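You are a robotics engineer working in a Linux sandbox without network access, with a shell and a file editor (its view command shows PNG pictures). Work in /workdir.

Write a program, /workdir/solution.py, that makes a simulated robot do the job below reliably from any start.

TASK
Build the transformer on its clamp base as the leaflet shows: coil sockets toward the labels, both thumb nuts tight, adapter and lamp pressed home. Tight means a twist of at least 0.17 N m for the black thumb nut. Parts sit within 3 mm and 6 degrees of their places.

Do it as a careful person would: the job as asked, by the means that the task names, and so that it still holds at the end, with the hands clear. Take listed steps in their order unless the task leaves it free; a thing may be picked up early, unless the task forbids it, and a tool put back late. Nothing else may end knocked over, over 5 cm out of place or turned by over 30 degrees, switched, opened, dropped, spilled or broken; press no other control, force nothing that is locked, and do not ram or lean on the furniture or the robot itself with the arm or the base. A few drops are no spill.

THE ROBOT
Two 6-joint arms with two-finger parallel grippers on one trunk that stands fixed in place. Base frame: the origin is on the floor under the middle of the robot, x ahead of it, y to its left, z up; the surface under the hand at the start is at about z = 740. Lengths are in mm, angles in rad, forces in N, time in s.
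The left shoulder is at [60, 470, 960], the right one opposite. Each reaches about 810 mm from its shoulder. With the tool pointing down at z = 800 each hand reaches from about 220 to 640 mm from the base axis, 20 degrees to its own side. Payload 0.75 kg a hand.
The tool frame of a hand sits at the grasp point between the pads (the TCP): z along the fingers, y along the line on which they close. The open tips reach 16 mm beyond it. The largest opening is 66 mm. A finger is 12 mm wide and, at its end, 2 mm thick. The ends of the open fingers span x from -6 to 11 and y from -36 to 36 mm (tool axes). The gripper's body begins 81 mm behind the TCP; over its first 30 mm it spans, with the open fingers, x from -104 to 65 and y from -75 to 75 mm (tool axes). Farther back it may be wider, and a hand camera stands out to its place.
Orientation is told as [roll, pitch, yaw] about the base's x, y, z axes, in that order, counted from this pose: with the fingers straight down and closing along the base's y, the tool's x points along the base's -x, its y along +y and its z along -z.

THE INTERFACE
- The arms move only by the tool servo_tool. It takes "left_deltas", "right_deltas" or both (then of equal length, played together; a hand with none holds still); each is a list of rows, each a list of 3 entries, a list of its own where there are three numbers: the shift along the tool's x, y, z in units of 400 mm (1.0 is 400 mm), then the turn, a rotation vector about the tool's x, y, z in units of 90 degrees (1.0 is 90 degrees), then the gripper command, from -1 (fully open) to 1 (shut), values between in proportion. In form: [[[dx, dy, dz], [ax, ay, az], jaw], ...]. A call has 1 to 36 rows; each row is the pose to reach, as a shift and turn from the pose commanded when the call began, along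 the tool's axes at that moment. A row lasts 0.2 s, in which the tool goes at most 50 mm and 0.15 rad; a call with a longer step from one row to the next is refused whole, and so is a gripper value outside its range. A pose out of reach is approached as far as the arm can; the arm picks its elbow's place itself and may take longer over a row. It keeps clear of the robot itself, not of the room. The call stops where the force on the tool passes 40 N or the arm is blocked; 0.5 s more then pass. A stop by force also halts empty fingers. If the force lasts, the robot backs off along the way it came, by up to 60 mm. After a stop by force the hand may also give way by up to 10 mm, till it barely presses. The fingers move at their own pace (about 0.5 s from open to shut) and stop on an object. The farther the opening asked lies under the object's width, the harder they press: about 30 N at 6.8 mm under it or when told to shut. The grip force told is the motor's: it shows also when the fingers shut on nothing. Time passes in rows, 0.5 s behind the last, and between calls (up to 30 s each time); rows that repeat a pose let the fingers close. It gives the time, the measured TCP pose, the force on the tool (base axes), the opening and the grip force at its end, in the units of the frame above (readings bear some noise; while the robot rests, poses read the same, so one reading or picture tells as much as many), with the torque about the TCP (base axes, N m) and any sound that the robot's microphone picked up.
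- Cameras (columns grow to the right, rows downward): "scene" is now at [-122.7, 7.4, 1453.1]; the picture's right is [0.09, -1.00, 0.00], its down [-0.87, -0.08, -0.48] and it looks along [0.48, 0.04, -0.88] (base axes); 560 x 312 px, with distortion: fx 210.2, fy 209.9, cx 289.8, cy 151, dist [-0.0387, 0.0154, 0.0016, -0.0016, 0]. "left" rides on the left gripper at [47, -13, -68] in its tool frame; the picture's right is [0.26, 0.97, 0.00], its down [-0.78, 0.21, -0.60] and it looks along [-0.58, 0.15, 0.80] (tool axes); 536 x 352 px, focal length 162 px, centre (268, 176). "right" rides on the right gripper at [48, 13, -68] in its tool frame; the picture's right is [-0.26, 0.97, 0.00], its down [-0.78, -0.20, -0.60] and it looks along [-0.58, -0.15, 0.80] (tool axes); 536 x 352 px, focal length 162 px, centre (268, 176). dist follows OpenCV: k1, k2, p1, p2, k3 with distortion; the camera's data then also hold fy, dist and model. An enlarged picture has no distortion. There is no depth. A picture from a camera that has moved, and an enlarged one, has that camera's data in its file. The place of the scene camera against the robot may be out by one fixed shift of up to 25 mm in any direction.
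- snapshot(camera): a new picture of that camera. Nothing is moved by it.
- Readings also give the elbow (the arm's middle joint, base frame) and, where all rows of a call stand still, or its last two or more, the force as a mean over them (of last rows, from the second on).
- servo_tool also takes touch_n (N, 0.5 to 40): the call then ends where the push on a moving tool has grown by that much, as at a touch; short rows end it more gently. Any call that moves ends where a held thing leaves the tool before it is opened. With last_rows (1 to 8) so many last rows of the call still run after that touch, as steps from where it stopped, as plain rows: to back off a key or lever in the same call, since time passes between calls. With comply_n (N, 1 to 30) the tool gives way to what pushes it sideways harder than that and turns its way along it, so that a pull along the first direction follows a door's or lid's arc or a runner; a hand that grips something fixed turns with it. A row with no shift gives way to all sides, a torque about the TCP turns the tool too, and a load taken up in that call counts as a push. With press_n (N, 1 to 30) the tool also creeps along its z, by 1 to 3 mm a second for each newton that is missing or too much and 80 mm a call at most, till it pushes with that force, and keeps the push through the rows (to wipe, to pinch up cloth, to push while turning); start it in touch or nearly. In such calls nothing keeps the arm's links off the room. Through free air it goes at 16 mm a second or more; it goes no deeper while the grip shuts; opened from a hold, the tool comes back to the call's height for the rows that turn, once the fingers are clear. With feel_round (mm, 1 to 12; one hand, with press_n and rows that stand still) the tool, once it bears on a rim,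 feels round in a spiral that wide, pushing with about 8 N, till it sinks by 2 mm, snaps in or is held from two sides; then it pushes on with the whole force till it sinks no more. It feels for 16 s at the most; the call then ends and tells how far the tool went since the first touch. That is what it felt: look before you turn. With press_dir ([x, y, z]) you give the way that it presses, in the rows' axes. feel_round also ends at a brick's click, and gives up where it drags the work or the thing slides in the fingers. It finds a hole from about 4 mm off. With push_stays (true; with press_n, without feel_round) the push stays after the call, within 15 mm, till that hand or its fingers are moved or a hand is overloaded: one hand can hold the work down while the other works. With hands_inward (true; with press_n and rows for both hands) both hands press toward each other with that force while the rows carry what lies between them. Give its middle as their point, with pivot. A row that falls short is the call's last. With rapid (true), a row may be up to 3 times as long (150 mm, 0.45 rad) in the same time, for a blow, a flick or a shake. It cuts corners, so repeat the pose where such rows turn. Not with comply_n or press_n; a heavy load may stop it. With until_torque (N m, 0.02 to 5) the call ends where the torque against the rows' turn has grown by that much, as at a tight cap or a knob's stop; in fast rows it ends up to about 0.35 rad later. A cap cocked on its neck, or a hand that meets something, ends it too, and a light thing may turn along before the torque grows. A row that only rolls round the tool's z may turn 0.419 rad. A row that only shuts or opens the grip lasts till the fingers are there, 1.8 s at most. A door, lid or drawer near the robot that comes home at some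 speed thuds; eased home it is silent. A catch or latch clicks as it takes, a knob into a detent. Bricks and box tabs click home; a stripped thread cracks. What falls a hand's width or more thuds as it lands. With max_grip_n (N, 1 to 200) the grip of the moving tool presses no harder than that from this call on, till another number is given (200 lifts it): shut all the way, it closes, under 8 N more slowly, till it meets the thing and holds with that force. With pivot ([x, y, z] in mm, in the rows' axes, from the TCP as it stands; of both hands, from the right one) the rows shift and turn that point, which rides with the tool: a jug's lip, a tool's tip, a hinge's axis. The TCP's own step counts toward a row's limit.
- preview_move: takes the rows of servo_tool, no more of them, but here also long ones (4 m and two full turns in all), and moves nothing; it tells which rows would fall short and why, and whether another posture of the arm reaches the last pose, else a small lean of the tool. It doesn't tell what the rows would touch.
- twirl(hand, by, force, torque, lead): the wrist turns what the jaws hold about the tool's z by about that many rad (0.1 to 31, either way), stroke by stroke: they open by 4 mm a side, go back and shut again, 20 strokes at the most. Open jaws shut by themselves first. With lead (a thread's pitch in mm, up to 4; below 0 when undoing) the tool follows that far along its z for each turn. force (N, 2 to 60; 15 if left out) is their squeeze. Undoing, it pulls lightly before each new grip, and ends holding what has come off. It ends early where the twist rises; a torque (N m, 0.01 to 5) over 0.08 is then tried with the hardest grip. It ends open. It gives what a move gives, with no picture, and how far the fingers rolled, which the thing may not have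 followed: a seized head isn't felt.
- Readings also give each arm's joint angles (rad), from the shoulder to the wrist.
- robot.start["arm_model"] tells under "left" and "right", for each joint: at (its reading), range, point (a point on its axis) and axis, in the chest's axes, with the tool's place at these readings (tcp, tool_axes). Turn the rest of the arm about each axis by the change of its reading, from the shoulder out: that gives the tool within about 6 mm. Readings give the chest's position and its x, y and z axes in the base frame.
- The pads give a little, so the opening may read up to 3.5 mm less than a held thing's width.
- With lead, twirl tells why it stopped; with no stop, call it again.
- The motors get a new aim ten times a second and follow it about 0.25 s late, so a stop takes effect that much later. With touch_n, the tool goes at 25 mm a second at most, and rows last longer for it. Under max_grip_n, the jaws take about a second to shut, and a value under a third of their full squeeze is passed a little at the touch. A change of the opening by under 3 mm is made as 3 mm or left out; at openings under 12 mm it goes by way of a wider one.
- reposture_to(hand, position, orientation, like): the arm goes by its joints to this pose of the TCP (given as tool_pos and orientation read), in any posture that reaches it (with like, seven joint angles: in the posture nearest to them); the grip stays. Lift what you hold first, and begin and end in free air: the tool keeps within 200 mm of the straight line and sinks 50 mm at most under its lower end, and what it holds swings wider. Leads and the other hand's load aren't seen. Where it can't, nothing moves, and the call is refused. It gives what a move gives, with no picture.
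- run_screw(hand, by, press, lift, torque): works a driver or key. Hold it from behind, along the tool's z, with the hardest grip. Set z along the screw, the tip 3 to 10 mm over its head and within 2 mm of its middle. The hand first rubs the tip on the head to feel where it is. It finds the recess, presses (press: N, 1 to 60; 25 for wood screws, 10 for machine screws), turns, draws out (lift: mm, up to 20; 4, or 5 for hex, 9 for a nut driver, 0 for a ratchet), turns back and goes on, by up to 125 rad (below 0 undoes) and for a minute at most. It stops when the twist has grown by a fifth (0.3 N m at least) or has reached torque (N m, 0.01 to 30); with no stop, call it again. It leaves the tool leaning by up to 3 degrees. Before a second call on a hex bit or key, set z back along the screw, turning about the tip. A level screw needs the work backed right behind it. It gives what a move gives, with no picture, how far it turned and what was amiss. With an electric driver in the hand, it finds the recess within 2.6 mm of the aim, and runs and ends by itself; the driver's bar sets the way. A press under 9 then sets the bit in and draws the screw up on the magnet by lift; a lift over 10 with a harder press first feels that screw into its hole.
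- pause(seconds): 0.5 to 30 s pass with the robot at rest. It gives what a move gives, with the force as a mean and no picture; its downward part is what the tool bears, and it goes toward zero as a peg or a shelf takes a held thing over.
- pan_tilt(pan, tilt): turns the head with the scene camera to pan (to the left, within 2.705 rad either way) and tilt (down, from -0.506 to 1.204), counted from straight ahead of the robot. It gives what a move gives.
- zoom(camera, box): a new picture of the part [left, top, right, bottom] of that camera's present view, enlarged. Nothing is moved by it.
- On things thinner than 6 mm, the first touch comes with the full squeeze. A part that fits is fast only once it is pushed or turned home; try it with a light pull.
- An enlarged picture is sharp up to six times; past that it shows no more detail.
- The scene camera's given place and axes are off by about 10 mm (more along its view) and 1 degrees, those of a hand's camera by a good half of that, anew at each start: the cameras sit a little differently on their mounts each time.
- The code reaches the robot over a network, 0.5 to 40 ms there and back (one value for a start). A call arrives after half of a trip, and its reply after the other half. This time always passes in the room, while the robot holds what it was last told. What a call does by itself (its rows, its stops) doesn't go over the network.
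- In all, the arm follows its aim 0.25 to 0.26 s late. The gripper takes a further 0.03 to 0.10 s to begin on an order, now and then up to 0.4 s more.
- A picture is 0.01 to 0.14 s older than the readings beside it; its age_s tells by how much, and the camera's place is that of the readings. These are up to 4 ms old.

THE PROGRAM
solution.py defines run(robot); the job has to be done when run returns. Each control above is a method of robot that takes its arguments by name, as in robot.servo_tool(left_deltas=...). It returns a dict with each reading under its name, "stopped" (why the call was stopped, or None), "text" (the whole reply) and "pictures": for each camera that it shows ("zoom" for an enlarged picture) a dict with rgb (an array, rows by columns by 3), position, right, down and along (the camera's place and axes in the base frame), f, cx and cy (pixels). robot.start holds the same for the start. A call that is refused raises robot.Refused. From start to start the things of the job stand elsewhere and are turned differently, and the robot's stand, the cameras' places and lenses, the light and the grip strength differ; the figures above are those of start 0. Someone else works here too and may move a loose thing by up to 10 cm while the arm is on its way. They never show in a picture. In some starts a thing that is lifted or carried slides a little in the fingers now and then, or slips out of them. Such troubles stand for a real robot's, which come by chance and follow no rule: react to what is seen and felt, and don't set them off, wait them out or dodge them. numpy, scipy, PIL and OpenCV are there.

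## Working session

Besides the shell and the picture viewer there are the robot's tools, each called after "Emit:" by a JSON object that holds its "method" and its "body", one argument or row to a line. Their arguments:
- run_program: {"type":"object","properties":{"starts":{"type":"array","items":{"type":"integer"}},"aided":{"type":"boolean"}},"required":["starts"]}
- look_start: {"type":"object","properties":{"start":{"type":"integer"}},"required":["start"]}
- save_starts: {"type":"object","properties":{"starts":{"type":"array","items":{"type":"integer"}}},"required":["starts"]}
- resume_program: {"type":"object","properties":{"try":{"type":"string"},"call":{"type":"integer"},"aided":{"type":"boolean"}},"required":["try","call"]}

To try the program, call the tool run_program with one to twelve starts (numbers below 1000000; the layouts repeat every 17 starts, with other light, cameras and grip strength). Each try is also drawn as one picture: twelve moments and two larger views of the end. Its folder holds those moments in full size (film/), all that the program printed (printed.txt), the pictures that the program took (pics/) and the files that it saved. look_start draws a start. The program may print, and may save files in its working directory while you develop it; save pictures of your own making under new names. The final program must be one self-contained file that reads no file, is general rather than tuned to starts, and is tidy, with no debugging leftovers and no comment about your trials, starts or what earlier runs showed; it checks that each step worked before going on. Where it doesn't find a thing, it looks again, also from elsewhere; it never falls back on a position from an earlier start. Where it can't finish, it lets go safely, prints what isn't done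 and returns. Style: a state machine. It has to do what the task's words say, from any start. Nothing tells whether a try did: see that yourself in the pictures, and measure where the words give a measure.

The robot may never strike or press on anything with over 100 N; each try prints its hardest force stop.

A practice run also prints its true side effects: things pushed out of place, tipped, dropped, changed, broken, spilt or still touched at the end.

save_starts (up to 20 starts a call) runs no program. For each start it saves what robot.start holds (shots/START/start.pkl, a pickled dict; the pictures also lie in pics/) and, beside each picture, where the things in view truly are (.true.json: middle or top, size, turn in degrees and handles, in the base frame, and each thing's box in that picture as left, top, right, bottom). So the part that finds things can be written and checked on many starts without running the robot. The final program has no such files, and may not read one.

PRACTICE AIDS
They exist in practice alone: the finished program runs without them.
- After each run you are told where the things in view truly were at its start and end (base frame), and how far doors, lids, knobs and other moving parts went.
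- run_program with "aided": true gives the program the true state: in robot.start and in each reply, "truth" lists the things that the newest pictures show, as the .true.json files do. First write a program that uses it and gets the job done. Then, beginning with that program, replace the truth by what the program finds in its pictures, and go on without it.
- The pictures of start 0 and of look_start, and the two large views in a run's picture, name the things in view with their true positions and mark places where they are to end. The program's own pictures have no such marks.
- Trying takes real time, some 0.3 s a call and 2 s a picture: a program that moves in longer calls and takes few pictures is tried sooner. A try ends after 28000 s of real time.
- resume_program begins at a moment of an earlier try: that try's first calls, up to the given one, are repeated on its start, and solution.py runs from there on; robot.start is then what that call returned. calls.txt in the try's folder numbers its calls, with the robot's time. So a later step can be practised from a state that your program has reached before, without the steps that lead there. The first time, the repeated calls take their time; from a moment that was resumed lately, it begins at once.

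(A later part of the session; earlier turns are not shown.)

```bash
cd /workdir; cat src/j_job.py | head -380
```

```text
# ---------------------------------------------------------------------------
# The leaflet's steps
# ---------------------------------------------------------------------------

class Step:
    """A part, the thing that takes it, and its seat on that thing.

    depth: the height over the seat at which it enters its guide.  stop: the height at which it stands
    until it is fastened.  play: how far it is usually off when seated, and slack: how far it may seem
    to be, in mm and degrees.  layer: it covers lower layers.  lean: how far the hand aims past the stop."""

    def __init__(self, part, holder, seat, depth, play, slack, layer=None, stop=0.0, lean=2.0):
        self.part, self.holder, self.seat = part, holder, pose(seat)
        self.depth, self.play, self.slack, self.layer, self.stop, self.lean = depth, play, slack, layer, stop, lean
        self.fast, self.done, self.misplaced = False, False, False
        self.tries, self.turned = 0, 0.0

    @property
    def goal(self):
        return self.holder.place @ self.seat

    @property
    def built(self):
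        return self.part.known and self.part.parent is self.holder

    def twin(self):
        """Of the turns that leave the part the same, the one that brings it nearest to its seat."""
        return max(self.part.kind.twins, key=lambda R: np.trace(self.goal[:3, :3].T @ self.part.place[:3, :3] @ R))

    def offset(self):
        """How the part is off its seat, along the seat's axes."""
        off = change_between(self.goal, self.part.place @ pose(rotation=self.twin()))
        off[5] *= self.part.kind is not NUT
        return off

    def near(self):
        off = self.offset()
        return norm(off[:2]) < 10 and norm(off[3:]) < 12 * DEG and -8 < off[2] < self.depth + 3

    def entered(self):
        if self.fast or self.turned > 2 * np.pi:
            return self.near()
        off = self.offset()
        return (norm(off[:2]) < self.slack[0] and abs(off[5]) < self.slack[1] * DEG and norm(off[3:5]) < 6 * DEG
                and -5 < off[2] < max(self.depth - 3, 2))

    def confirm(self):
        """Takes in that the part is in its guide, and notes whether that completes the step."""
        self.part.flip(self.twin())
        height = self.offset()[2]
        if self.fast:
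            self.done = height < 3.5
        else:
            self.done = height < (0.8 if self.stop else 2) and self.part.kind is not NUT
        if self.done or self.stop:
            (shift, yaw), tilt = self.play, 1 if self.stop else 0.15
            self.part.tie(self.seat, spread((shift, shift, 0.2 if self.done else 6), (tilt, tilt, yaw)))

    def lose(self):
        self.part.hang_on(None)
        self.fast, self.done = False, False

    def covers(self, other):
        return self.built and None not in (self.layer, other.layer) and self.layer > other.layer

    def awkwardness(self, T):
        """A cost for tool poses at the seat: what is screwed or pressed is best held and seen from above."""
        lean = np.arccos(np.clip(-T[:, 2, 2], -1, 1))
        return (lean ** 2 + 2.5 * ramp(T[:, 2, 0], -0.6, -1)) * bool(self.stop)


def leaflet_steps(things):
    """The steps in the leaflet's order.

    The yoke is set a little toward the sockets, since pressing the modules works it the other way.
    The bar is let go without leaning, which would shift the yoke under it."""
    _, _, base, red, blue, bar, core, yoke, lamp, adapter, *nuts = things
    return [Step(core, base, (0, 0, POCKET_FLOOR + 35), 19, (0.5, 0.5), (4, 4), layer=0),
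            Step(blue, core, (-LEG_X, 0, 7), 50, (0.5, 2), (4, 7), layer=1),
            Step(red, core, (LEG_X, 0, 7), 50, (0.5, 2), (4, 7), layer=1),
            Step(yoke, core, (0, -0.5, 45), 0, (3, 5), (1.7, 3), layer=2),
            Step(bar, base, (0, 0, 109), 24, (0.6, 0.4), (4, 2.5), layer=3, lean=-1),
            Step(nuts[0], base, (-POST_X, 0, 121.5), 14, (0.3, 60), (4, 1), stop=5.5),
            Step(nuts[1], base, (POST_X, 0, 121.5), 14, (0.3, 60), (4, 1), stop=5.5),
            Step(adapter, blue, (0, SOCKET_Y, 11.5), 15, (0.5, 1), (4, 7), stop=6),
            Step(lamp, red, (0, SOCKET_Y, 11.5), 15, (0.5, 1), (4, 7), stop=6)]


# ---------------------------------------------------------------------------
# The job: a state machine. Each state is a method that returns the next one.
# ---------------------------------------------------------------------------

class Job:
    """Works through the steps; step, arm and transfer tell what is being done just now."""

    MAX_TRIES = 40  # grasps and setbacks for one step
    HEAD_POSES = ((0.0, 0.85), (0.15, 0.8), (-0.15, 0.9))
    NUT_OPENING = 42.0  # mm
    LIGHT_GRIP, FULL_GRIP = 10, 200  # N
    SNUG, TIGHT = 0.18, 0.36  # N m as read, with up to 0.1 of the wrist's own friction
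    THREAD = 38.0  # rad that a nut turns before it bears on the bar
    PUSHES = (10, 16, 22, 28, 34)  # N
    HOME = 0.4  # mm over its seat, under which a module is past its catch
    FEELERS = [(0, 0), (0, 0), (0, 1.4), (0, -1.4), (1.4, 0), (-1.4, 0), (0, -2.6), (0, 2.6)]  # mm beside a guide

    def __init__(self, robot):
        self.bench = Bench(robot)
        self.steps = leaflet_steps(self.bench.things)
        self.step, self.arm, self.transfer = self.steps[0], self.bench.arms[0], None
        self.calibrated, self.settled, self.mishaps, self.aside = False, False, 0, np.zeros(3)

    @property
    def part(self):
        return self.step.part

    @property
    def camera(self):
        return self.bench.eyes[self.arm]

    @property
    def target(self):
        """The tool's pose at which it takes the part."""
        return self.part.place @ self.transfer.grasp

    def after_setback(self, state, trouble):
        """The state that follows one which has failed."""
        print(f"{self.part.name}: {trouble}")
        self.step.tries += 1
        self.mishaps += 1
        if state in (self.approach, self.grasp):
            self.arm.grudges.append(self.target)
        if state == self.finish:
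            return self.report
        if state == self.give_up:
            return self.finish
        return self.recover if self.step.tries <= self.MAX_TRIES else self.give_up

    # Looking and deciding

    def start(self):
        for arm in self.bench.arms:
            arm.take_over()
        return self.search

    def search(self):
        """Looks over the table with the arms out of the way, and closer for what the next step needs."""
        bench = self.bench
        for arm in bench.arms:
            bench.park(arm)
        if not bench.board.known:
            bench.aim_head(*self.HEAD_POSES[self.step.tries % len(self.HEAD_POSES)])
        bench.survey()
        if not bench.board.known:
            raise Setback("the board is not in sight")
        if bench.base.known and not self.calibrated:
            for arm in bench.arms[::-1]:
                bench.calibrate(arm)
            self.calibrated = True
        self.pick_step()
        for thing in (bench.base, self.part):
            if not thing.known and not bench.hunt(thing):
                bench.decoys.clear()
                raise Setback(f"the {thing.name} is not in sight")
        return self.check

    def check(self):
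        """Looks from close by whether the part put on last sits in its place, and the loose yoke in its own."""
        bench = self.bench
        clamped = any(step.turned for step in self.steps)
        verdicts = {step: [] for step in self.steps
                    if step.built and (not step.done or step.part.kind is YOKE and not clamped)}
        for step in verdicts:
            step.part.doubt(spread(1.2, 1.2))
        looks = 0
        for arm, yaw in itertools.product(sorted(bench.arms, key=lambda arm: arm is not self.arm), (25, 65, -10)):
            unsure = [step for step, said in verdicts.items() if "in" not in said and len(said) < 2]
            if not unsure or looks == 4:
                break
            parts = [step.part for step in unsure]
            if bench.view_from(arm, np.mean([part.middle for part in parts], 0), 180, yaw, leans=(30, 45, 15, 0)):
                looks += 1
                seen = bench.measure_assembly(bench.eyes[arm], [bench.base] + parts)
                if seen[bench.base] == 0:
                    raise Setback("the base is not where it was")
                say('  check', *[f'{s.part.name} {seen[s.part] and round(seen[s.part], 2)} {dq(s.offset())}' for s in unsure], truth_off(self))  #dev
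                for step in unsure:
                    if seen[step.part] == 0:
                        verdicts[step].append("gone")
                    elif (seen[step.part] or 0) > 0.38:
                        verdicts[step].append("in" if step.entered() else "off")
        for step, said in verdicts.items():
            if "in" in said or not said and step.entered():
                step.confirm()
            elif len(said) > 1 or not step.done:
                step.lose()
                step.misplaced = step.part.known = "off" in said
        return self.choose

    def pick_step(self):
        """Takes up the first step that is not done; a post gets the nearest nut that is free."""
        self.step = step = next((step for step in self.steps if not step.done), self.step)
        if step.part.kind is NUT and not step.built:
            rival = next(other for other in self.steps if other.part.kind is NUT and other is not step)
            own, other = (norm(s.part.middle - step.goal[:3, 3]) if s.part.known else np.inf for s in (step, rival))
            if other < own and not rival.built:
                step.part, rival.part = rival.part, step.part

    def choose(self):
        """Decides what to do next, and with which hand and grasp."""
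        bench = self.bench
        self.pick_step()
        step = self.step
        if step.done:
            return self.finish if self.settled else self.settle
        step.tries += 1
        if step.tries > self.MAX_TRIES:
            return self.give_up
        if not (self.part.known and bench.base.known and self.calibrated):
            return self.search
        if not step.built and not step.misplaced and step.near():
            self.part.hang_on(step.holder)
            return self.check
        if self.part.kind is NUT and step.built:
            return self.run_down
        bench.lay_on_ground(self.part)
        in_the_way = [other for other in self.steps if other.covers(step)]
        self.step = in_the_way[-1] if in_the_way else step
        space = Space(bench.others(self.part))
        toward_seat = None if in_the_way else plan_transfer(space, bench.arms, step)
        self.transfer = toward_seat or plan_removal(space, bench.arms, self.part)
        if not self.transfer:
            return self.inspect
        self.arm, self.mishaps = self.transfer.arm, 0
        say(self.part.name, self.arm.side, 'at', pq(self.part.place), 'grasp', pq(self.transfer.grasp), 'rest', self.transfer.rest is not None and pq(self.transfer.rest))  #dev
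        return self.approach

    def inspect(self):
        """Takes a close look at a part that seems to lie where no hand can take it."""
        bench, point = self.bench, self.part.middle
        self.step.lose()
        for arm in bench.arms_near(point):
            if bench.view_from(arm, point, 200, (30, 75, -10)[self.step.tries % 3]):
                self.find_nearby(arm)
                return self.choose
        self.part.known = False
        raise Setback("it is out of reach")

    def find_nearby(self, arm, seen=0.0):
        """Searches around the place where the part was expected and so much of its outline was seen."""
        bench, part, point = self.bench, self.part, self.part.middle
        favourites = [(part.place, spread(1, 2))] if seen else []
        part.known = bench.locate_near(arm, part, point, part.shape.radius + 40, favourites) or seen > 0.38
        if not part.known:
            bench.decoys.append((part.kind, point))
            raise Setback("it is not where it was")

    # Picking up

    def approach(self):
        """Hovers over the part and makes sure that it lies as planned."""
        bench, arm, part = self.bench, self.arm, self.part
        bench.make_room_for(arm)
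        space, planned = Space(bench.others()), part.place
        at_part = arm.posture_for(self.target)
        for height in (55, 75, 100, 130, 165):
            hover = raised(at_part, height)
            points, room = body(arm, hover[None], FULL_OPENING)
            if not space.cramped(points, room + 6).any():
                break
        arm.travel(plan_path(space, arm, hover))
        arm.set_jaw(FULL_OPENING)
        part.doubt(spread((2, 2, 0.3), (1, 1, 3), planned))
        bench.lay_on_ground(part)
        seen = bench.measure(self.camera, [part])[0] or 0
        if seen < (0.42 if part.seen_closely else 0.65):
            self.step.lose()
            self.find_nearby(arm, seen)
        moved = change_between(planned, part.place)
        return self.grasp if norm(moved[:3]) < 3 and norm(moved[3:]) < 5 * DEG else self.choose

    def grasp(self):
        """Steers the open fingers around the part by sight, shuts them and lifts it."""
        bench, arm, part, transfer = self.bench, self.arm, self.part, self.transfer
        arm.set_jaw(transfer.opening)
        bench.go(arm, shifted(self.target, 35 * UP))
        bench.see_fingers(arm)
        for height in (16, 0, 0):
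            if bench.measure(self.camera, [part], least=0.2)[0] == 0:
                raise Setback("it is not where it was")
            target = shifted(self.target, height * UP)
            say('  off', dq(change_between(target, arm.place)))  #dev
            if norm(change_between(target, arm.place)[:3]) > 2:
                arm.slide(target, 7, free=height > 0, dwell=1)
        if norm(change_between(target, arm.place)[:3]) > 9:
            raise Setback("the hand does not get to it")
        arm.set_jaw(0, max_grip_n=self.FULL_GRIP)
        say('  width', arm.opening, transfer.width, arm.reply[arm.side + '_finger_force'])  #dev
        if not transfer.width - 4.5 < arm.opening < transfer.span + 2:
            raise Setback("it is not between the fingers")
        plugged = self.step.built and self.step.stop
        self.step.lose()
        self.step.misplaced, self.step.turned, self.aside, arm.sounds = False, 0.0, np.zeros(3), ""
        held = inv(arm.place) @ part.place
        skew = np.cross(held[:3, :3] @ transfer.axis, Y_AXIS)
        squared = ramp(arm.opening + 1.5, transfer.span, transfer.width) if transfer.span > transfer.width + 2 else 1
        centre = apply(held, transfer.point)
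        settled = pose(centre * (1, 0, 1), turn(squared * skew)) @ pose(-centre) @ held
        part.put(arm.tool, settled, spread(0, norm(skew) / DEG / 3))
        arm.load, part.seen_closely = part, True
        part.doubt(sliding(part.local, 1.8, 4))
        if plugged:
            part.flip(self.step.twin())
            return self.press
        bench.rise(arm)
        self.see_load()
        say('  in hand', dq(change_between(transfer.grasp, inv(part.local))))  #dev
        return self.carry

    def holds_part(self):
        return self.arm.load is not None and self.arm.opening > self.transfer.width - 4.5

    def see_load(self, around=None):
        """Measures how the part sits in the fingers, and in the same picture the assembly around a thing."""
        bench, part = self.bench, self.part
        if not self.holds_part():
            raise Setback("it has slipped from the fingers")
        part.doubt(sliding(part.local, 0.6, 0.8))
        if around:
            seen = bench.measure_assembly(self.camera, [part, around], [part])
        else:
            seen = {part: bench.measure(self.camera, [part])[0]}
        if seen[part] is not None and seen[part] < 0.4 and not bench.find_load(self.arm):
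            raise Setback("it has slid in the fingers")
        return seen

    def has_slid(self, held):
        """Whether the part sits so differently from the pose held that the way must be planned anew."""
        slid = change_between(held, self.part.local)
        return norm(slid[:3]) > 5 or norm(slid[3:]) > 6 * DEG

    def holds_firmly(self):
        """Whether the pads still cover enough of a part that is to be turned or pressed."""
        off = apply(self.part.local, self.transfer.point) - apply(inv(self.transfer.grasp), self.transfer.point)
        return not self.step.stop or (abs(off[0]) < 4.5 and off[2] < 4.5)

    # Putting down

    def carry(self):
        """Decides where the part can go with the grasp that the hand truly has."""
        arm, part, step, transfer = self.arm, self.part, self.step, self.transfer
        space = Space(self.bench.others())

        def costs_at(places, lift):
            tools = np.array(places) @ inv(part.local)
            return posture_costs(space, arm, tools, arm.weight, transfer.span + RELEASE_PLAY, lift, lenient=True)

        if transfer.to_seat and self.mishaps < 2 and self.holds_firmly():
            goals = np.array([step.goal @ pose(rotation=twin) for twin in part.kind.twins])
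            costs = costs_at(goals, step.depth + 14) + step.awkwardness(goals @ inv(part.local))
            if np.isfinite(costs.min()):
                twin = part.kind.twins[costs.argmin()]
                part.flip(twin.T)
                transfer.grasp, transfer.point = pose(rotation=twin) @ transfer.grasp, twin @ transfer.point
                return self.align
        usual, *unusual = (nearest_twin(part.kind, R, TOOL_DOWN @ part.local[:3, :3]) for R in part.kind.rests)
        toppling = [rot_x(angle * DEG) for angle in (50, 130, 230, 310) if part.kind is BAR]  # it then falls flat
        planned = [] if transfer.rest is None else [transfer.rest]
        spares = (resting_places(space, part.kind, turns) for turns in ([usual], toppling, unusual) if turns)
        for places in filter(None, itertools.chain([planned], spares)):
            costs = costs_at(places, 30) + clumsiness(np.array(places) @ inv(part.local))
            if np.isfinite(costs.min()):
                transfer.to_seat, transfer.rest = False, places[costs.argmin()]
                return self.set_down
        return self.abandon

    def set_down(self):
        """Puts the part on a free patch of the board, to be taken anew."""
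        bench, arm, part, rest = self.bench, self.arm, self.part, self.transfer.rest
```

```bash
cd /workdir; cat src/j_job.py | tail -n +381
```

```text
        bench.go(arm, shifted(rest, 20 * UP) @ inv(part.local))
        held = part.local
        self.see_load()
        if self.has_slid(held):
            return self.carry
        view = View(self.camera.enlarge(self.camera.size / 2, 1), self.camera.gain)
        for thing in (bench.board, bench.base):
            bench.fit(self.camera, view, thing)
        arm.slide(shifted(rest, 5 * UP) @ inv(part.local), 7, dwell=1)
        arm.slide(shifted(rest, -2 * UP) @ inv(part.local), 3, free=False, dwell=1)
        self.let_go()
        part.put(None, pose(np.r_[part.place[:2, 3], rest[2, 3]], rest[:3, :3]), spread((2, 2, 0.3), (1, 1, 4), rest))
        bench.rise(arm)
        part.known = bench.measure(self.camera, [part])[0] != 0
        return self.choose

    def abandon(self):
        """Lowers the part onto the freest spot of the board, and lets it settle as it will."""
        bench, arm, part = self.bench, self.arm, self.part
        space, options = Space(bench.others()), []
        hand, room = hand_skin(arm.side, 2 * round(arm.opening / 2))
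        points = np.vstack([hand, apply(part.local, part.kind.skin)])
        room = np.r_[room, np.full(len(part.kind.skin), 3)]
        turns = [rot_z(yaw) @ rot_y(-0.3) @ TOOL_DOWN @ rot_z(roll) for yaw in SIDES for roll in (0, 1.5, 3)]
        for R, x, y in itertools.product([arm.place[:3, :3], *turns], range(260, 560, 30), range(-260, 261, 30)):
            T = pose((x, y, 0), R)
            T[2, 3] = (space.grown(apply(T, points), room) - apply(T, points)[:, 2]).max()
            fall = apply(T @ part.local, part.kind.skin)[:, 2].min() - BOARD_TOP
            cost = strain(arm.posture_for(T), 0.08) + clumsiness(T) + abs(fall) / 3 + np.hypot(x - 380, y) / 60
            options.append((cost, T))
        for _, T in sorted(options, key=lambda option: option[0])[:60:5]:
            with contextlib.suppress(Setback):
                bench.go(arm, shifted(T, 15 * UP))
                arm.slide(T, 4, free=False, dwell=1)
                break
        self.let_go()
        part.known = False
        bench.rise(arm)
        return self.search

    def let_go(self):
        self.arm.set_jaw(self.transfer.span + RELEASE_PLAY)
        self.part.hang_on(None)
        self.arm.load = None

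    # Fitting a part into its seat

    def tool_at(self, height):
        """The tool's pose that holds the part so high over its seat."""
        return self.step.goal @ pose(height * UP + self.aside) @ inv(self.part.local)

    def watch(self):
        """Measures the held part against its seat; returns how it is off."""
        bench, step = self.bench, self.step
        near = self.see_load(step.holder)
        far = bench.measure_assembly(bench.head, [self.part, step.holder], [self.part])
        if not any(seen[thing] for seen in (near, far) for thing in (bench.base, step.holder)):
            raise Setback("the base is not where it was")
        say('  off seat', dq(step.offset()), 'F', self.arm.reply[self.arm.side + '_ft_force'], truth_off(self))  #dev
        return step.offset()

    def hover(self, *heights, free=False):
        """Holds the part at each of the heights over the mouth of its guide; free tells that it starts untouched."""
        for k, height in enumerate(heights):
            self.arm.slide(self.tool_at(self.step.depth + height), 4, free=free or k > 0, dwell=1)
            self.watch()

    def align(self):
        """Brings the part right over the mouth of its guide."""
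        bench, arm, step = self.bench, self.arm, self.step
        self.aside = np.zeros(3)
        bench.go(arm, self.tool_at(step.depth + 16))
        held = self.part.local
        self.watch()
        if self.has_slid(held):
            return self.carry
        if not any(node is step.holder and np.allclose(T, step.seat) for node, T, _ in self.part.haunts):
            self.part.haunts += [(step.holder, shifted(step.seat, height * UP), spread((2, 2, 3), 4))
                                 for height in {0, step.stop, step.depth}]
        self.hover(9, 5, 2, free=True)
        return self.insert if step.depth else self.land

    def land(self):
        """Sets a part that has no guide down on its seat, again and again until it lands true."""
        for attempt in range(8):
            self.arm.slide(self.tool_at(-1.5), 4, free=False, dwell=1)
            off = self.watch()
            if norm(off[:2]) < 0.7 + 0.1 * attempt and off[2] < 1.5 and self.step.entered():
                return self.release
            self.aside[:2] = np.clip(self.aside[:2] - 0.4 * off[:2], -1.5, 1.5)
            self.hover(5, 2)
        raise Setback("it does not land true")

    def insert(self):
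        """Lowers the part along its guide as far as it goes without force."""
        arm, step = self.arm, self.step
        if not any(self.feel_into_guide(k) for k in range(len(self.FEELERS))):
            raise Setback("it comes down on the rim")
        arm.slide(self.tool_at(step.stop - step.lean), 4, free=False, dwell=1)
        height = self.watch()[2]
        if not step.entered() or not step.stop and height > max(step.depth / 4, 2):
            raise Setback("it does not go down")
        return self.press if self.part.kind in (ADAPTER, LAMP) else self.release

    def feel_into_guide(self, attempt):
        """Lowers the part gently at or beside the mouth of its guide; returns whether it goes in."""
        arm, step = self.arm, self.step
        if attempt:
            self.aside = np.r_[self.FEELERS[attempt], 0.0]
            self.hover(5, 2)
        for sunk in (6,) if step.stop else (6, 9):
            arm.slide(self.tool_at(step.depth - sunk), 2, free=False, dwell=1)
            if self.watch()[2] > step.depth - sunk + 3.5:
                return False
        return True

    def press(self):
        """Pushes a module down harder and harder, until it is heard to snap home or the hardest push is reached."""
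        arm, step = self.arm, self.step
        height, jammed = step.stop, False
        with contextlib.suppress(Setback):
            for push in self.PUSHES:
                if jammed or not arm.bear_down(push):
                    break
                say('  push', push, arm.reply[arm.side + '_ft_force'], arm.reply.get('heard'), truth_off(self))  #dev
                if "snap" in arm.sounds:
                    break
                height = self.watch()[2]
                jammed = height > step.stop + 2.5
        if jammed:
            raise Setback("it jams in the sockets")
        step.fast, arm.push = "snap" in arm.sounds or height < self.HOME, np.zeros(3)
        arm.grudges.append(arm.place)
        return self.release

    def release(self):
        """Lets go of the part at its seat and looks how it has settled."""
        bench, arm, step, part = self.bench, self.arm, self.step, self.part
        height = step.offset()[2]
        self.let_go()
        part.hang_on(step.holder)
        part.shift(np.r_[0, 0, -height / 2, 0, 0, 0])
        part.doubt(spread((0.7, 0.7, abs(height) / 2 + 1), 1))
        bench.rise(arm)
        if not arm.synced:
            arm.take_over()
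        bench.base.doubt(spread((1, 1, 0), (0, 0, 0.5)))
        seen = bench.measure_assembly(self.camera, [part, step.holder])[part]
        say('  released', dq(step.offset()), truth_off(self))  #dev
        return self.run_down if part.kind is NUT and seen and step.entered() else self.check

    # Screwing a nut

    def centre_on_nut(self, roll):
        """Brings the open fingers around the nut, with the last joint at the angle roll."""
        bench, arm, nut = self.bench, self.arm, self.part
        for _ in range(5):
            nut.doubt(spread((0, 0, 0.5), 0))
            if bench.measure_assembly(self.camera, [bench.base, nut])[nut] == 0:
                raise Setback("it is not on its stud")
            T = upright_pose(arm, nut.middle) @ pose(rotation=rot_z(roll))
            off = change_between(T, arm.place)
            if norm(off[:2]) < 0.9 and abs(off[2]) < 1.2:
                break
            arm.slide(shifted(T, 8 * UP * (off[2] < -15)), 5, dwell=1)

    def grip_nut(self, roll, force):
        """Shuts the fingers on the nut's head; again if that draws them up or down toward the bar."""
        for _ in range(4):
            self.centre_on_nut(roll)
            self.arm.set_jaw(0, max_grip_n=force)
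            drawn = change_between(upright_pose(self.arm, self.part.middle), self.arm.place)[2]
            say('  gripped', round(drawn, 1), self.arm.opening)  #dev
            if 20.5 < self.arm.opening < 26 and abs(drawn) < 3.5:
                return
            self.arm.squeeze(self.NUT_OPENING)
        raise Setback("it is not between the fingers")

    def turn_nut(self, roll):
        """Turns the last joint to the angle roll; returns the twist that the nut then bears."""
        self.step.turned += roll - self.arm.posture[5]
        self.arm.roll(roll)
        if not 12 < self.arm.opening < 26:
            raise Setback("it has slipped from the fingers")
        return self.arm.twist

    def run_down(self):
        """Spins the nut down its stud in long strokes with a light grip, until it is close over the bar."""
        bench, step, nut = self.bench, self.step, self.part
        if step.turned > 2.5 * self.THREAD:
            return self.give_up
        step.fast = False
        step.confirm()
        self.arm = arm = bench.arms_near(nut.middle)[0]
        bench.make_room_for(arm)
        bench.go(arm, shifted(upright_pose(arm, nut.middle) @ pose(rotation=rot_z(-2)), 25 * UP))
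        arm.set_jaw(self.NUT_OPENING)
        bench.see_fingers(arm)
        snug = False
        while step.turned < self.THREAD - 5 and not snug:
            self.grip_nut(-2, self.LIGHT_GRIP)
            snug, step.tries = self.turn_nut(2) > self.SNUG, 0
            say('  stroke twist', round(arm.twist, 2), arm.opening, 'h', step.offset()[2].round(1), truth_off(self))  #dev
            arm.squeeze(self.NUT_OPENING)
            arm.roll(-2)
            nut.shift(np.r_[-0.6 * UP, 0, 0, 0])
        return self.tighten

    def tighten(self):
        """Turns the nut on in small steps with the full grip, until it has twice resisted firmly."""
        arm = self.arm
        for _ in range(8):
            arm.roll(-1.3)
            self.grip_nut(-1.3, self.FULL_GRIP)
            twists, angle = [0], -1.3
            while angle < 1.3 and not self.step.fast:
                angle += 0.07 if max(twists[-2:]) > self.SNUG else 0.2
                twists.append(self.turn_nut(angle))
                self.step.fast = sum(twist > self.TIGHT for twist in twists) >= 2
            say('  tighten', np.round(twists[1:], 2), arm.opening, arm.reply.get('heard'), 'h', self.step.offset()[2].round(1), truth_off(self))  #dev
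            arm.squeeze(self.NUT_OPENING)
            if self.step.fast:
                self.bench.rise(arm)
                return self.check
        raise Setback("it does not get tight")

    # The end, and setbacks

    def settle(self):
        """Leans lightly on the bar, since pressing the modules may have left the core tilted under it."""
        bench, bar = self.bench, next(step.part for step in self.steps if step.part.kind is BAR)
        self.arm = arm = bench.arms_near(bar.middle)[0]
        self.settled = True
        bench.make_room_for(arm)
        bench.go(arm, upright_pose(arm, bar.middle + 35 * UP))
        if bench.measure_assembly(self.camera, [bench.base, bar])[bench.base] == 0:
            raise Setback("the base is not where it was")
        arm.set_jaw(0)
        arm.slide(upright_pose(arm, bar.middle + 12 * UP), 5, dwell=1)
        arm.slide(upright_pose(arm, bar.middle + 3 * UP), 2, free=False, dwell=8)
        say('  settled', arm.reply[arm.side + '_ft_force'])  #dev
        bench.rise(arm)
        return self.finish

    def recover(self):
        """Frees the hand; then tries again with the part that it holds, or takes a fresh look."""
        bench, arm = self.bench, self.arm
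        arm.push = np.zeros(3)
        if self.holds_part():
            if self.mishaps == 2:
                arm.grudges.append(arm.place)
            with contextlib.suppress(Setback):
                bench.rise(arm, 15)
            arm.take_over()
            if self.mishaps > 5:
                return self.abandon
            if bench.measure(bench.head, [bench.base])[0] == 0:
                bench.locate(bench.head, bench.head.panorama(bench.WORK_AREA, 1150), bench.base)
                bench.base.known = True
            self.see_load()
            return self.carry
        if arm.load:
            arm.load.hang_on(None)
            arm.load.known, arm.load = False, None
        if self.mishaps > 3 and not self.step.built:
            self.part.known = False
        if arm.jaw < arm.opening - 1:
            arm.squeeze(min(arm.opening + GRASP_PLAY, FULL_OPENING))
        for arm in bench.arms:
            if arm.place[2, 3] < BOARD_TOP + 180:
                with contextlib.suppress(Setback):
                    bench.rise(arm)
            if not arm.synced:
                arm.take_over()
        return self.search

    def give_up(self):
        if self.holds_part():
            self.bench.rise(self.arm, 15)
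            self.abandon()
        return self.finish

    def finish(self):
        for arm in self.bench.arms:
            self.bench.park(arm)
        return self.report

    def report(self):
        undone = [step.part.name for step in self.steps if not step.done]
        print("Not done: " + ", ".join(undone) if undone else "The transformer is built.")


def run(robot):
    job = Job(robot)
    state = job.start
    while state:
        try:
            state = state()
        except (Setback, robot.Refused, np.linalg.LinAlgError) as trouble:
            state = job.after_setback(state, trouble)
```

```bash
cd /workdir; cat src/c_vision.py; cat tmp/t84.py; cat tmp/treplay.py
```

```text
# ---------------------------------------------------------------------------
# Pictures, and fitting a shape's edges to one
# ---------------------------------------------------------------------------

MAT_RGB = np.array([71.0, 112.0, 86.0])
PAINTS = {
    "red": lambda r, g, b: ramp(r / g, 1.7, 2.3) * ramp(r, 25, 45),
    "blue": lambda r, g, b: ramp(b / g, 1.3, 1.55) * ramp(b / r, 1.7, 2.2) * ramp(b, 25, 45),
    "navy": lambda r, g, b: ramp(b / r, 0.9, 1.2) * ramp(b / g, 0.9, 1.02) * ramp(g, 130, 100),
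    "slate": lambda r, g, b: ramp(b / r, 1.15, 1.35) * ramp(g, 130, 100),
    "copper": lambda r, g, b: ramp(r / g, 1.3, 1.7) * ramp(g, 80, 55),
    "black": lambda r, g, b: ramp(g, 80, 55) * ramp(r / b, 1.9, 1.5) * ramp(g / r, 1.4, 1.2),
    "iron": lambda r, g, b: np.maximum(
        ramp(np.maximum(r, g), 68, 48) * ramp(r / g, 1.9, 1.5) * ramp(b / g, 1.4, 1.2),
        ramp(r / b, 1.9, 1.5) * ramp(g / r, 1.42, 1.15) * ramp(b / r, 1.25, 1.1) * ramp(g, 150, 120)),
    "white": lambda r, g, b: ramp(r / b, 1.75, 1.45) * ramp(g / r, 1.2, 1.08) * ramp(r, 70, 110),
    "ivory": lambda r, g, b: np.maximum(
        PAINTS["white"](r, g, b), 0.55 * ramp(r / b, 2.2, 1.9) * ramp(g / r, 1.2, 1.08) * ramp(r, 135, 115)),
    "bulb": lambda r, g, b: np.maximum(
        ramp(r / b, 1.3, 1.5) * ramp(r / g, 1.27, 1.17) * ramp(g / r, 1.1, 1.0), ramp(r / b, 2.4, 2.8)),
    "wood": lambda r, g, b: (ramp(r / b, 1.55, 1.9) * ramp(r / g, 1.08, 1.2) * ramp(r / g, 1.9, 1.6)
                             * ramp(r, 45, 70)),
    "mat": lambda r, g, b: ramp(g / r, 1.2, 1.42) * ramp(g / b, 1.05, 1.2) * ramp(g, 35, 55),
    "sheen": lambda r, g, b: PAINTS["white"](r, g, b),  # of bright metal, where it faces up
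    "finger": lambda r, g, b: ramp(np.maximum(np.maximum(r, g), b), 85, 60),
    "steel": lambda r, g, b: np.full_like(r, 0.6),
}


class View:
    """One picture, with colours scaled so that the mat looks like MAT_RGB."""

    def __init__(self, picture, gain=1.0):
        self.f, self.centre = picture["f"], np.array([picture["cx"], picture["cy"]]) - 0.5
        self.rgb = cv2.GaussianBlur((picture["rgb"] * gain).astype(np.float32), (0, 0), 0.7)
        self.size = np.array(self.rgb.shape[1::-1])
        axes = np.array([picture["right"], picture["down"], picture["along"]]).T
        self.told = pose(picture["position"], Rotation.from_matrix(axes).as_matrix())
        self._paints = {}

    def paint(self, name):
        if name not in self._paints:
            self._paints[name] = PAINTS[name](*cv2.split(self.rgb + 4)).astype(np.float32)
        return self._paints[name]

    def project(self, points):
        return self.f * points[..., :2] / np.maximum(points[..., 2:], 1e-3) + self.centre

    def rays(self, pixels):
        xy = (np.asarray(pixels, float) - self.centre) / self.f
        return np.concatenate([xy, np.ones_like(xy[..., :1])], -1)

    def holds(self, pixels, border=0):
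        return ((pixels >= border) & (pixels <= self.size - 1 - border)).all(-1)


def sample(image, pixels):
    pixels = np.ascontiguousarray(pixels, np.float32)
    return cv2.remap(image, pixels, None, cv2.INTER_LINEAR, borderMode=cv2.BORDER_REPLICATE)


class Outline:
    """The visible edge points of a shape at the pose T in the camera's frame.

    blockers lists (shape, pose in the camera's frame, margin) of what may hide them."""

    def __init__(self, view, shape, T, blockers=(), spacing=3.0):
        eye = inv(T)[:3, 3]
        sight = unit(eye - shape.point)
        front1, front2 = (shape.face1 * sight).sum(1), (shape.face2 * sight).sum(1)
        rim = front1 * front2 < 0
        crease = (front1 > 0.08) & (front2 > 0.08) & ~shape.smooth
        out = unit(np.cross(shape.tangent, sight))
        out *= np.where((out * shape.out).sum(1) < 0, -1, 1)[:, None]
        bulge = np.where(rim[:, None], out, shape.out) - shape.face1 - shape.face2
        local = shape.point + shape.rounding[:, None] * bulge
        seen = apply(T, local)
        pixel = view.project(seen)
        dull = (shape.inside == "sheen") & (shape.face1 @ (view.told[2, :3] @ T[:3, :3]) < 0.5)
        index = np.flatnonzero((rim | crease) & ~dull & (seen[:, 2] > 10) & view.holds(pixel, 3)
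                               & (np.abs((shape.tangent * sight).sum(1)) < 0.97))
        run = unit(view.project(apply(T, local[index] + 0.1 * shape.tangent[index])) - pixel[index])
        cell = np.c_[pixel[index] / spacing, 4 * shape.out[index]].round()
        keep = np.sort(np.unique(cell, axis=0, return_index=True)[1])
        keep = keep[~shape.hides(eye, shape.point[index[keep]] + 0.1 * shape.out[index[keep]], -0.05)]
        self.unblocked = len(keep)
        for other, place, margin in blockers:
            back = inv(place)
            keep = keep[~other.hides(back[:3, 3], apply(back, seen[index[keep]]), margin)]
        self.index = index = index[keep]
        self.local, self.seen, self.pixel, self.run = local[index], seen[index], pixel[index], run[keep]
        self.rim, self.inside, self.outside = rim[index], shape.inside[index], shape.outside[index]
        facing = np.where(rim, np.maximum(front1, front2), np.minimum(front1, front2))[index]
        self.inside = np.where((self.inside == "iron") & (facing < 0.4), "steel", self.inside)  # it then mirrors
        across = self.run[:, ::-1] * (1, -1)
        outward = view.project(apply(T, self.local + 0.1 * out[index])) - self.pixel
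        self.across = across * np.where((across * outward).sum(1) < 0, -1, 1)[:, None]
        self.sharp = self.rim | (self.outside != "")
        self.slope = self.slope_along(view, T, self.across)

    def __len__(self):
        return len(self.index)

    def slope_along(self, view, T, way):
        """How far each point moves along way in the picture for a change of the pose."""
        depth = self.seen[:, 2:]
        g = np.c_[way, -(way * self.seen[:, :2] / depth).sum(1)] * view.f / depth @ T[:3, :3]
        return np.c_[g, np.cross(self.local, g)]

    def evidence(self, view, reach):
        """For each point and each offset across its edge, how well the picture shows that edge."""
        offsets = np.arange(-reach - 3, reach + 4)
        line = self.pixel[:, None] + offsets[:, None] * self.across[:, None]
        tone = sum(sample(view.rgb, line + k * self.run[:, None]) for k in (-1.5, 0, 1.5)) / 3
        step = np.linalg.norm(tone[:, 4:-2] - tone[:, 2:-4], axis=2)
        contrast = step / np.sqrt(2 * (tone[:, 4:-2] + tone[:, 2:-4]).mean(2) + 32)
        colour = np.ones_like(step)
        for name in set(self.inside) - {"steel"}:
            mine = self.inside == name
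            paint = sample(view.paint(name), line[mine])
            inner, outer = np.maximum(paint[:, :-6], paint[:, 1:-5]), paint[:, 6:]
            apart = np.where(self.sharp[mine, None], 1 - 0.5 * outer, 0.2 + 0.8 * outer)
            colour[mine] = (0.1 + 0.9 * inner) * apart
        for name in set(self.outside) - {""}:
            mine = self.outside == name
            paint = sample(view.paint(name), line[mine])
            colour[mine] *= 0.3 + 0.7 * np.maximum(paint[:, 6:], paint[:, 5:-1])
        colour[self.inside == "steel"] *= 0.6
        return step, ramp(contrast, 0.25, 1.2) * colour * view.holds(line[:, 3:-3], 1)


class Fit:
    """Fits the pose T of a shape in the camera's frame, given its covariance beforehand."""

    PIXEL_ERROR = 1.6

    def __init__(self, view, shape, T, covariance, blockers=(), seed=0):
        self.view, self.shape, self.blockers = view, shape, blockers
        self.expected, self.T = T, T
        self.covariance, self.firmness = covariance, np.linalg.inv(covariance)
        self.count, self.support, self.visible, self.in_view = 0, 0.0, 0.0, 0
        self.information, self.pull = np.zeros((6, 6)), np.zeros(6)
        self._search(np.random.default_rng(seed))
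        for reach, widths in ((9, (4, 3, 2)), (6, (2, 1.5, 1.1)), (4, (1.1, 0.9, 0.8))):
            if not self._refine(reach, widths):
                break

    @property
    def change(self):
        return change_between(self.expected, self.T)

    @property
    def in_plain_view(self):
        return self.in_view > 30 and self.visible > 0.2

    def _search(self, random):
        """Coarse to fine random search for the pose that puts the edges on likely pixels."""
        scatter = self.covariance * 1.5
        for _ in range(4):
            edge = Outline(self.view, self.shape, self.T, self.blockers, spacing=7)
            if len(edge) < 8:
                return
            doubt = np.sqrt(np.percentile(np.einsum("ij,jk,ik->i", edge.slope, scatter, edge.slope), 75))
            if doubt < 1.5:
                return
            reach = int(min(3 * doubt + 4, 120))
            trust, way = np.where(edge.sharp, 1, 0.4), unit(edge.slope[:, :3])
            rarity = np.einsum("ij,jk,ik->i", way, np.linalg.inv(way.T * trust @ way / trust.sum() + 0.1 * LEVEL), way)
            score = (edge.evidence(self.view, reach)[1] * (trust * rarity / rarity.mean())[:, None]).astype(np.float32)
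            blur = max(1.0, doubt / 4)
            score = cv2.dilate(score, np.ones((1, 2 * int(blur / 1.5) + 1), np.uint8))
            score = cv2.GaussianBlur(score, (0, 1), blur, borderType=cv2.BORDER_REPLICATE)
            offset, mean = self.change, np.zeros(6)
            rows = np.arange(len(edge))
            for count in (2500, 600, 600):
                tries = mean + random.standard_normal((count, 6)) @ np.linalg.cholesky(scatter).T
                tries[0] = mean
                at = np.clip(tries @ edge.slope.T + reach + 0.5, 0, 2 * reach).astype(int)
                cost = np.einsum("ij,jk,ik->i", tries + offset, self.firmness, tries + offset)
                mean = tries[np.argmax(score[rows, at].mean(1) - 0.003 * cost)]
                scatter = scatter * 0.3
            scatter = scatter * 0.16 / 0.3 ** 3
            self.T = nudge(self.T, mean)

    def _refine(self, reach, widths):
        """Draws the edges toward the steps in tone near them; returns whether enough of them are in view."""
        edge = Outline(self.view, self.shape, self.T, self.blockers)
        self.in_view, self.visible = len(edge), len(edge) / max(edge.unblocked, 1)
        if len(edge) < 8:
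            self.count, self.support = 0, 0.0
            return False
        step, score = edge.evidence(self.view, reach + 1)
        before, at, after = step[:, :-2], step[:, 1:-1], step[:, 2:]
        strength = (at >= before) * (at > after) * score[:, 1:-1]
        bend = np.minimum(before - 2 * at + after, -1e-6)
        place = np.arange(-reach, reach + 1) + np.clip(0.5 * (before - after) / bend, -0.5, 0.5)
        trust = np.where(edge.sharp, 1, 0.35) / self.PIXEL_ERROR ** 2
        offset, move = self.change, np.zeros(6)
        for width in np.repeat(widths, 2):
            likely = strength * np.exp(-0.5 * ((place - (edge.slope @ move)[:, None]) / width) ** 2)
            total = likely.sum(1)
            found = (likely * place).sum(1) / (total + 1e-9)
            weight = total / (total + 0.15)
            weighted = edge.slope.T * weight * trust / max(1, width)
            self.information = weighted @ edge.slope
            move = np.linalg.solve(self.information + self.firmness, weighted @ found - self.firmness @ offset)
        self.T = nudge(self.T, move)
        self.pull = (self.information + self.firmness) @ self.change
        self.edge, self.weight = edge, weight  #dev
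        self.count = float(weight.sum())
        self.support = self._weakest_share(unit(edge.slope[:, :3]), trust / trust.max(), weight)
        return True

    @staticmethod
    def _weakest_share(way, trust, found):
        """The share of edges found, among those that tell about a shift in the worst direction."""
        slack = (5 + 0.02 * trust.sum()) * LEVEL
        achieved = way.T * trust * found @ way + np.average(found, weights=trust) * slack
        return float(np.linalg.eigvals(np.linalg.solve(way.T * trust @ way + slack, achieved)).real.min())
import sys
runs=sys.argv[1:]; sys.argv=sys.argv[:1]
__name__='x'
exec(open('/workdir/tmp/treplay.py').read())
recs=[]
def say_fit(s,camera,view,node,f,m):
    if not hasattr(node,'kind'): recs.append((camera.name,view,f,m))
for run in runs:
    recs.clear(); rb=Replay(run); job=Job(rb)
    try: job.start(); job.search()
    except StopIteration as e: print(e)
    pickle.dump([(n,v.rgb.astype(np.float16),v.f,v.centre,f.expected,f.covariance,f.T,f.support,m) for n,v,f,m in recs],open(f'/workdir/tmp/fing_{run}.pkl','wb'))
    ims=[]
    for k,(n,v,f,m) in enumerate(recs):
        if k%3: continue
        print(run,n,'s%.2f m%.0f'%(f.support,m),dq(f.change))
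        for seed in range(1,8):
            g=Fit(v,f.shape,f.expected,f.covariance,f.blockers,seed=seed); print('     s%.2f n%.0f'%(g.support,g.count),dq(g.change))
        im=np.clip(v.rgb*1.5,0,255).astype(np.uint8)[...,::-1]; im=cv2.resize(im,None,fx=1.5,fy=1.5)
        for p,w in zip(v.project(apply(f.T,f.edge.local)),f.weight):
            x,y=((p+.5)*1.5-.5).round().astype(int); cv2.rectangle(im,(x,y),(x+1,y+1),(0,255,0) if w>.5 else (255,0,255),-1)
        ims.append(im)
    cv2.imwrite('/workdir/tmp/a.png',np.hstack(ims))
exec(open('/workdir/tmp/lib2.py').read())
def say_fit(s,camera,view,node,f,m):
    if VERB: print('   fit',camera.name[0],getattr(node,'name','fingers'),f'n{f.count:.0f} s{f.support:.2f} m{m:.0f}',dq(f.change))
VERB=0
class Replay:
    class Refused(Exception): pass
    def __init__(s,run):
        s.run=run; s.log=load(run); s.i=0; d=rundir(run)
        s.start=dict(s.log[0][2]); s.start['pictures']={c:dict(p,rgb=cv2.imread(sorted(glob.glob(f'{d}/pics/*_{c}.png'))[0])[...,::-1]) for c,p in s.start['pictures'].items()}
    def __getattr__(s,n):
        def f(**k):
            s.i+=1; name,kk,r,_=s.log[s.i]
            if name!=n: raise StopIteration(f'diverged at {s.i} {name} {n}')
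            r=dict(r)
            if n=='zoom': r['pictures']={'zoom':picture(s.run,s.i)}
            if n=='snapshot': r['pictures']={c:dict(p,rgb=np.zeros((9,9,3),np.uint8)) for c,p in r['pictures'].items()}
            return r
        return f
if __name__=='__main__':
  for run in sys.argv[1:]:
    rb=Replay(run); job=Job(rb)
    try: job.start(); job.search()
    except StopIteration as e: print(e)
    b=job.bench; t=[t['centre'] for t in rb.log[0][2]['truth'] if t['name']=='clamp base'][0]
    print(run,'base error',(b.base.place[:2,3]-t[:2]).round(1),'sd',np.sqrt(np.diag(b.belief.link(None,b.base)[2]))[:2].round(1))
    for a in b.arms: print('  ',a.side,'root',dq(change_between(pose(SHOULDERS[a.side]),a.root.place)),'joints',(a.joints.offsets/DEG).round(1),'cam',dq(change_between(a.CAMERAS[a.side],a.camera.local)))
```

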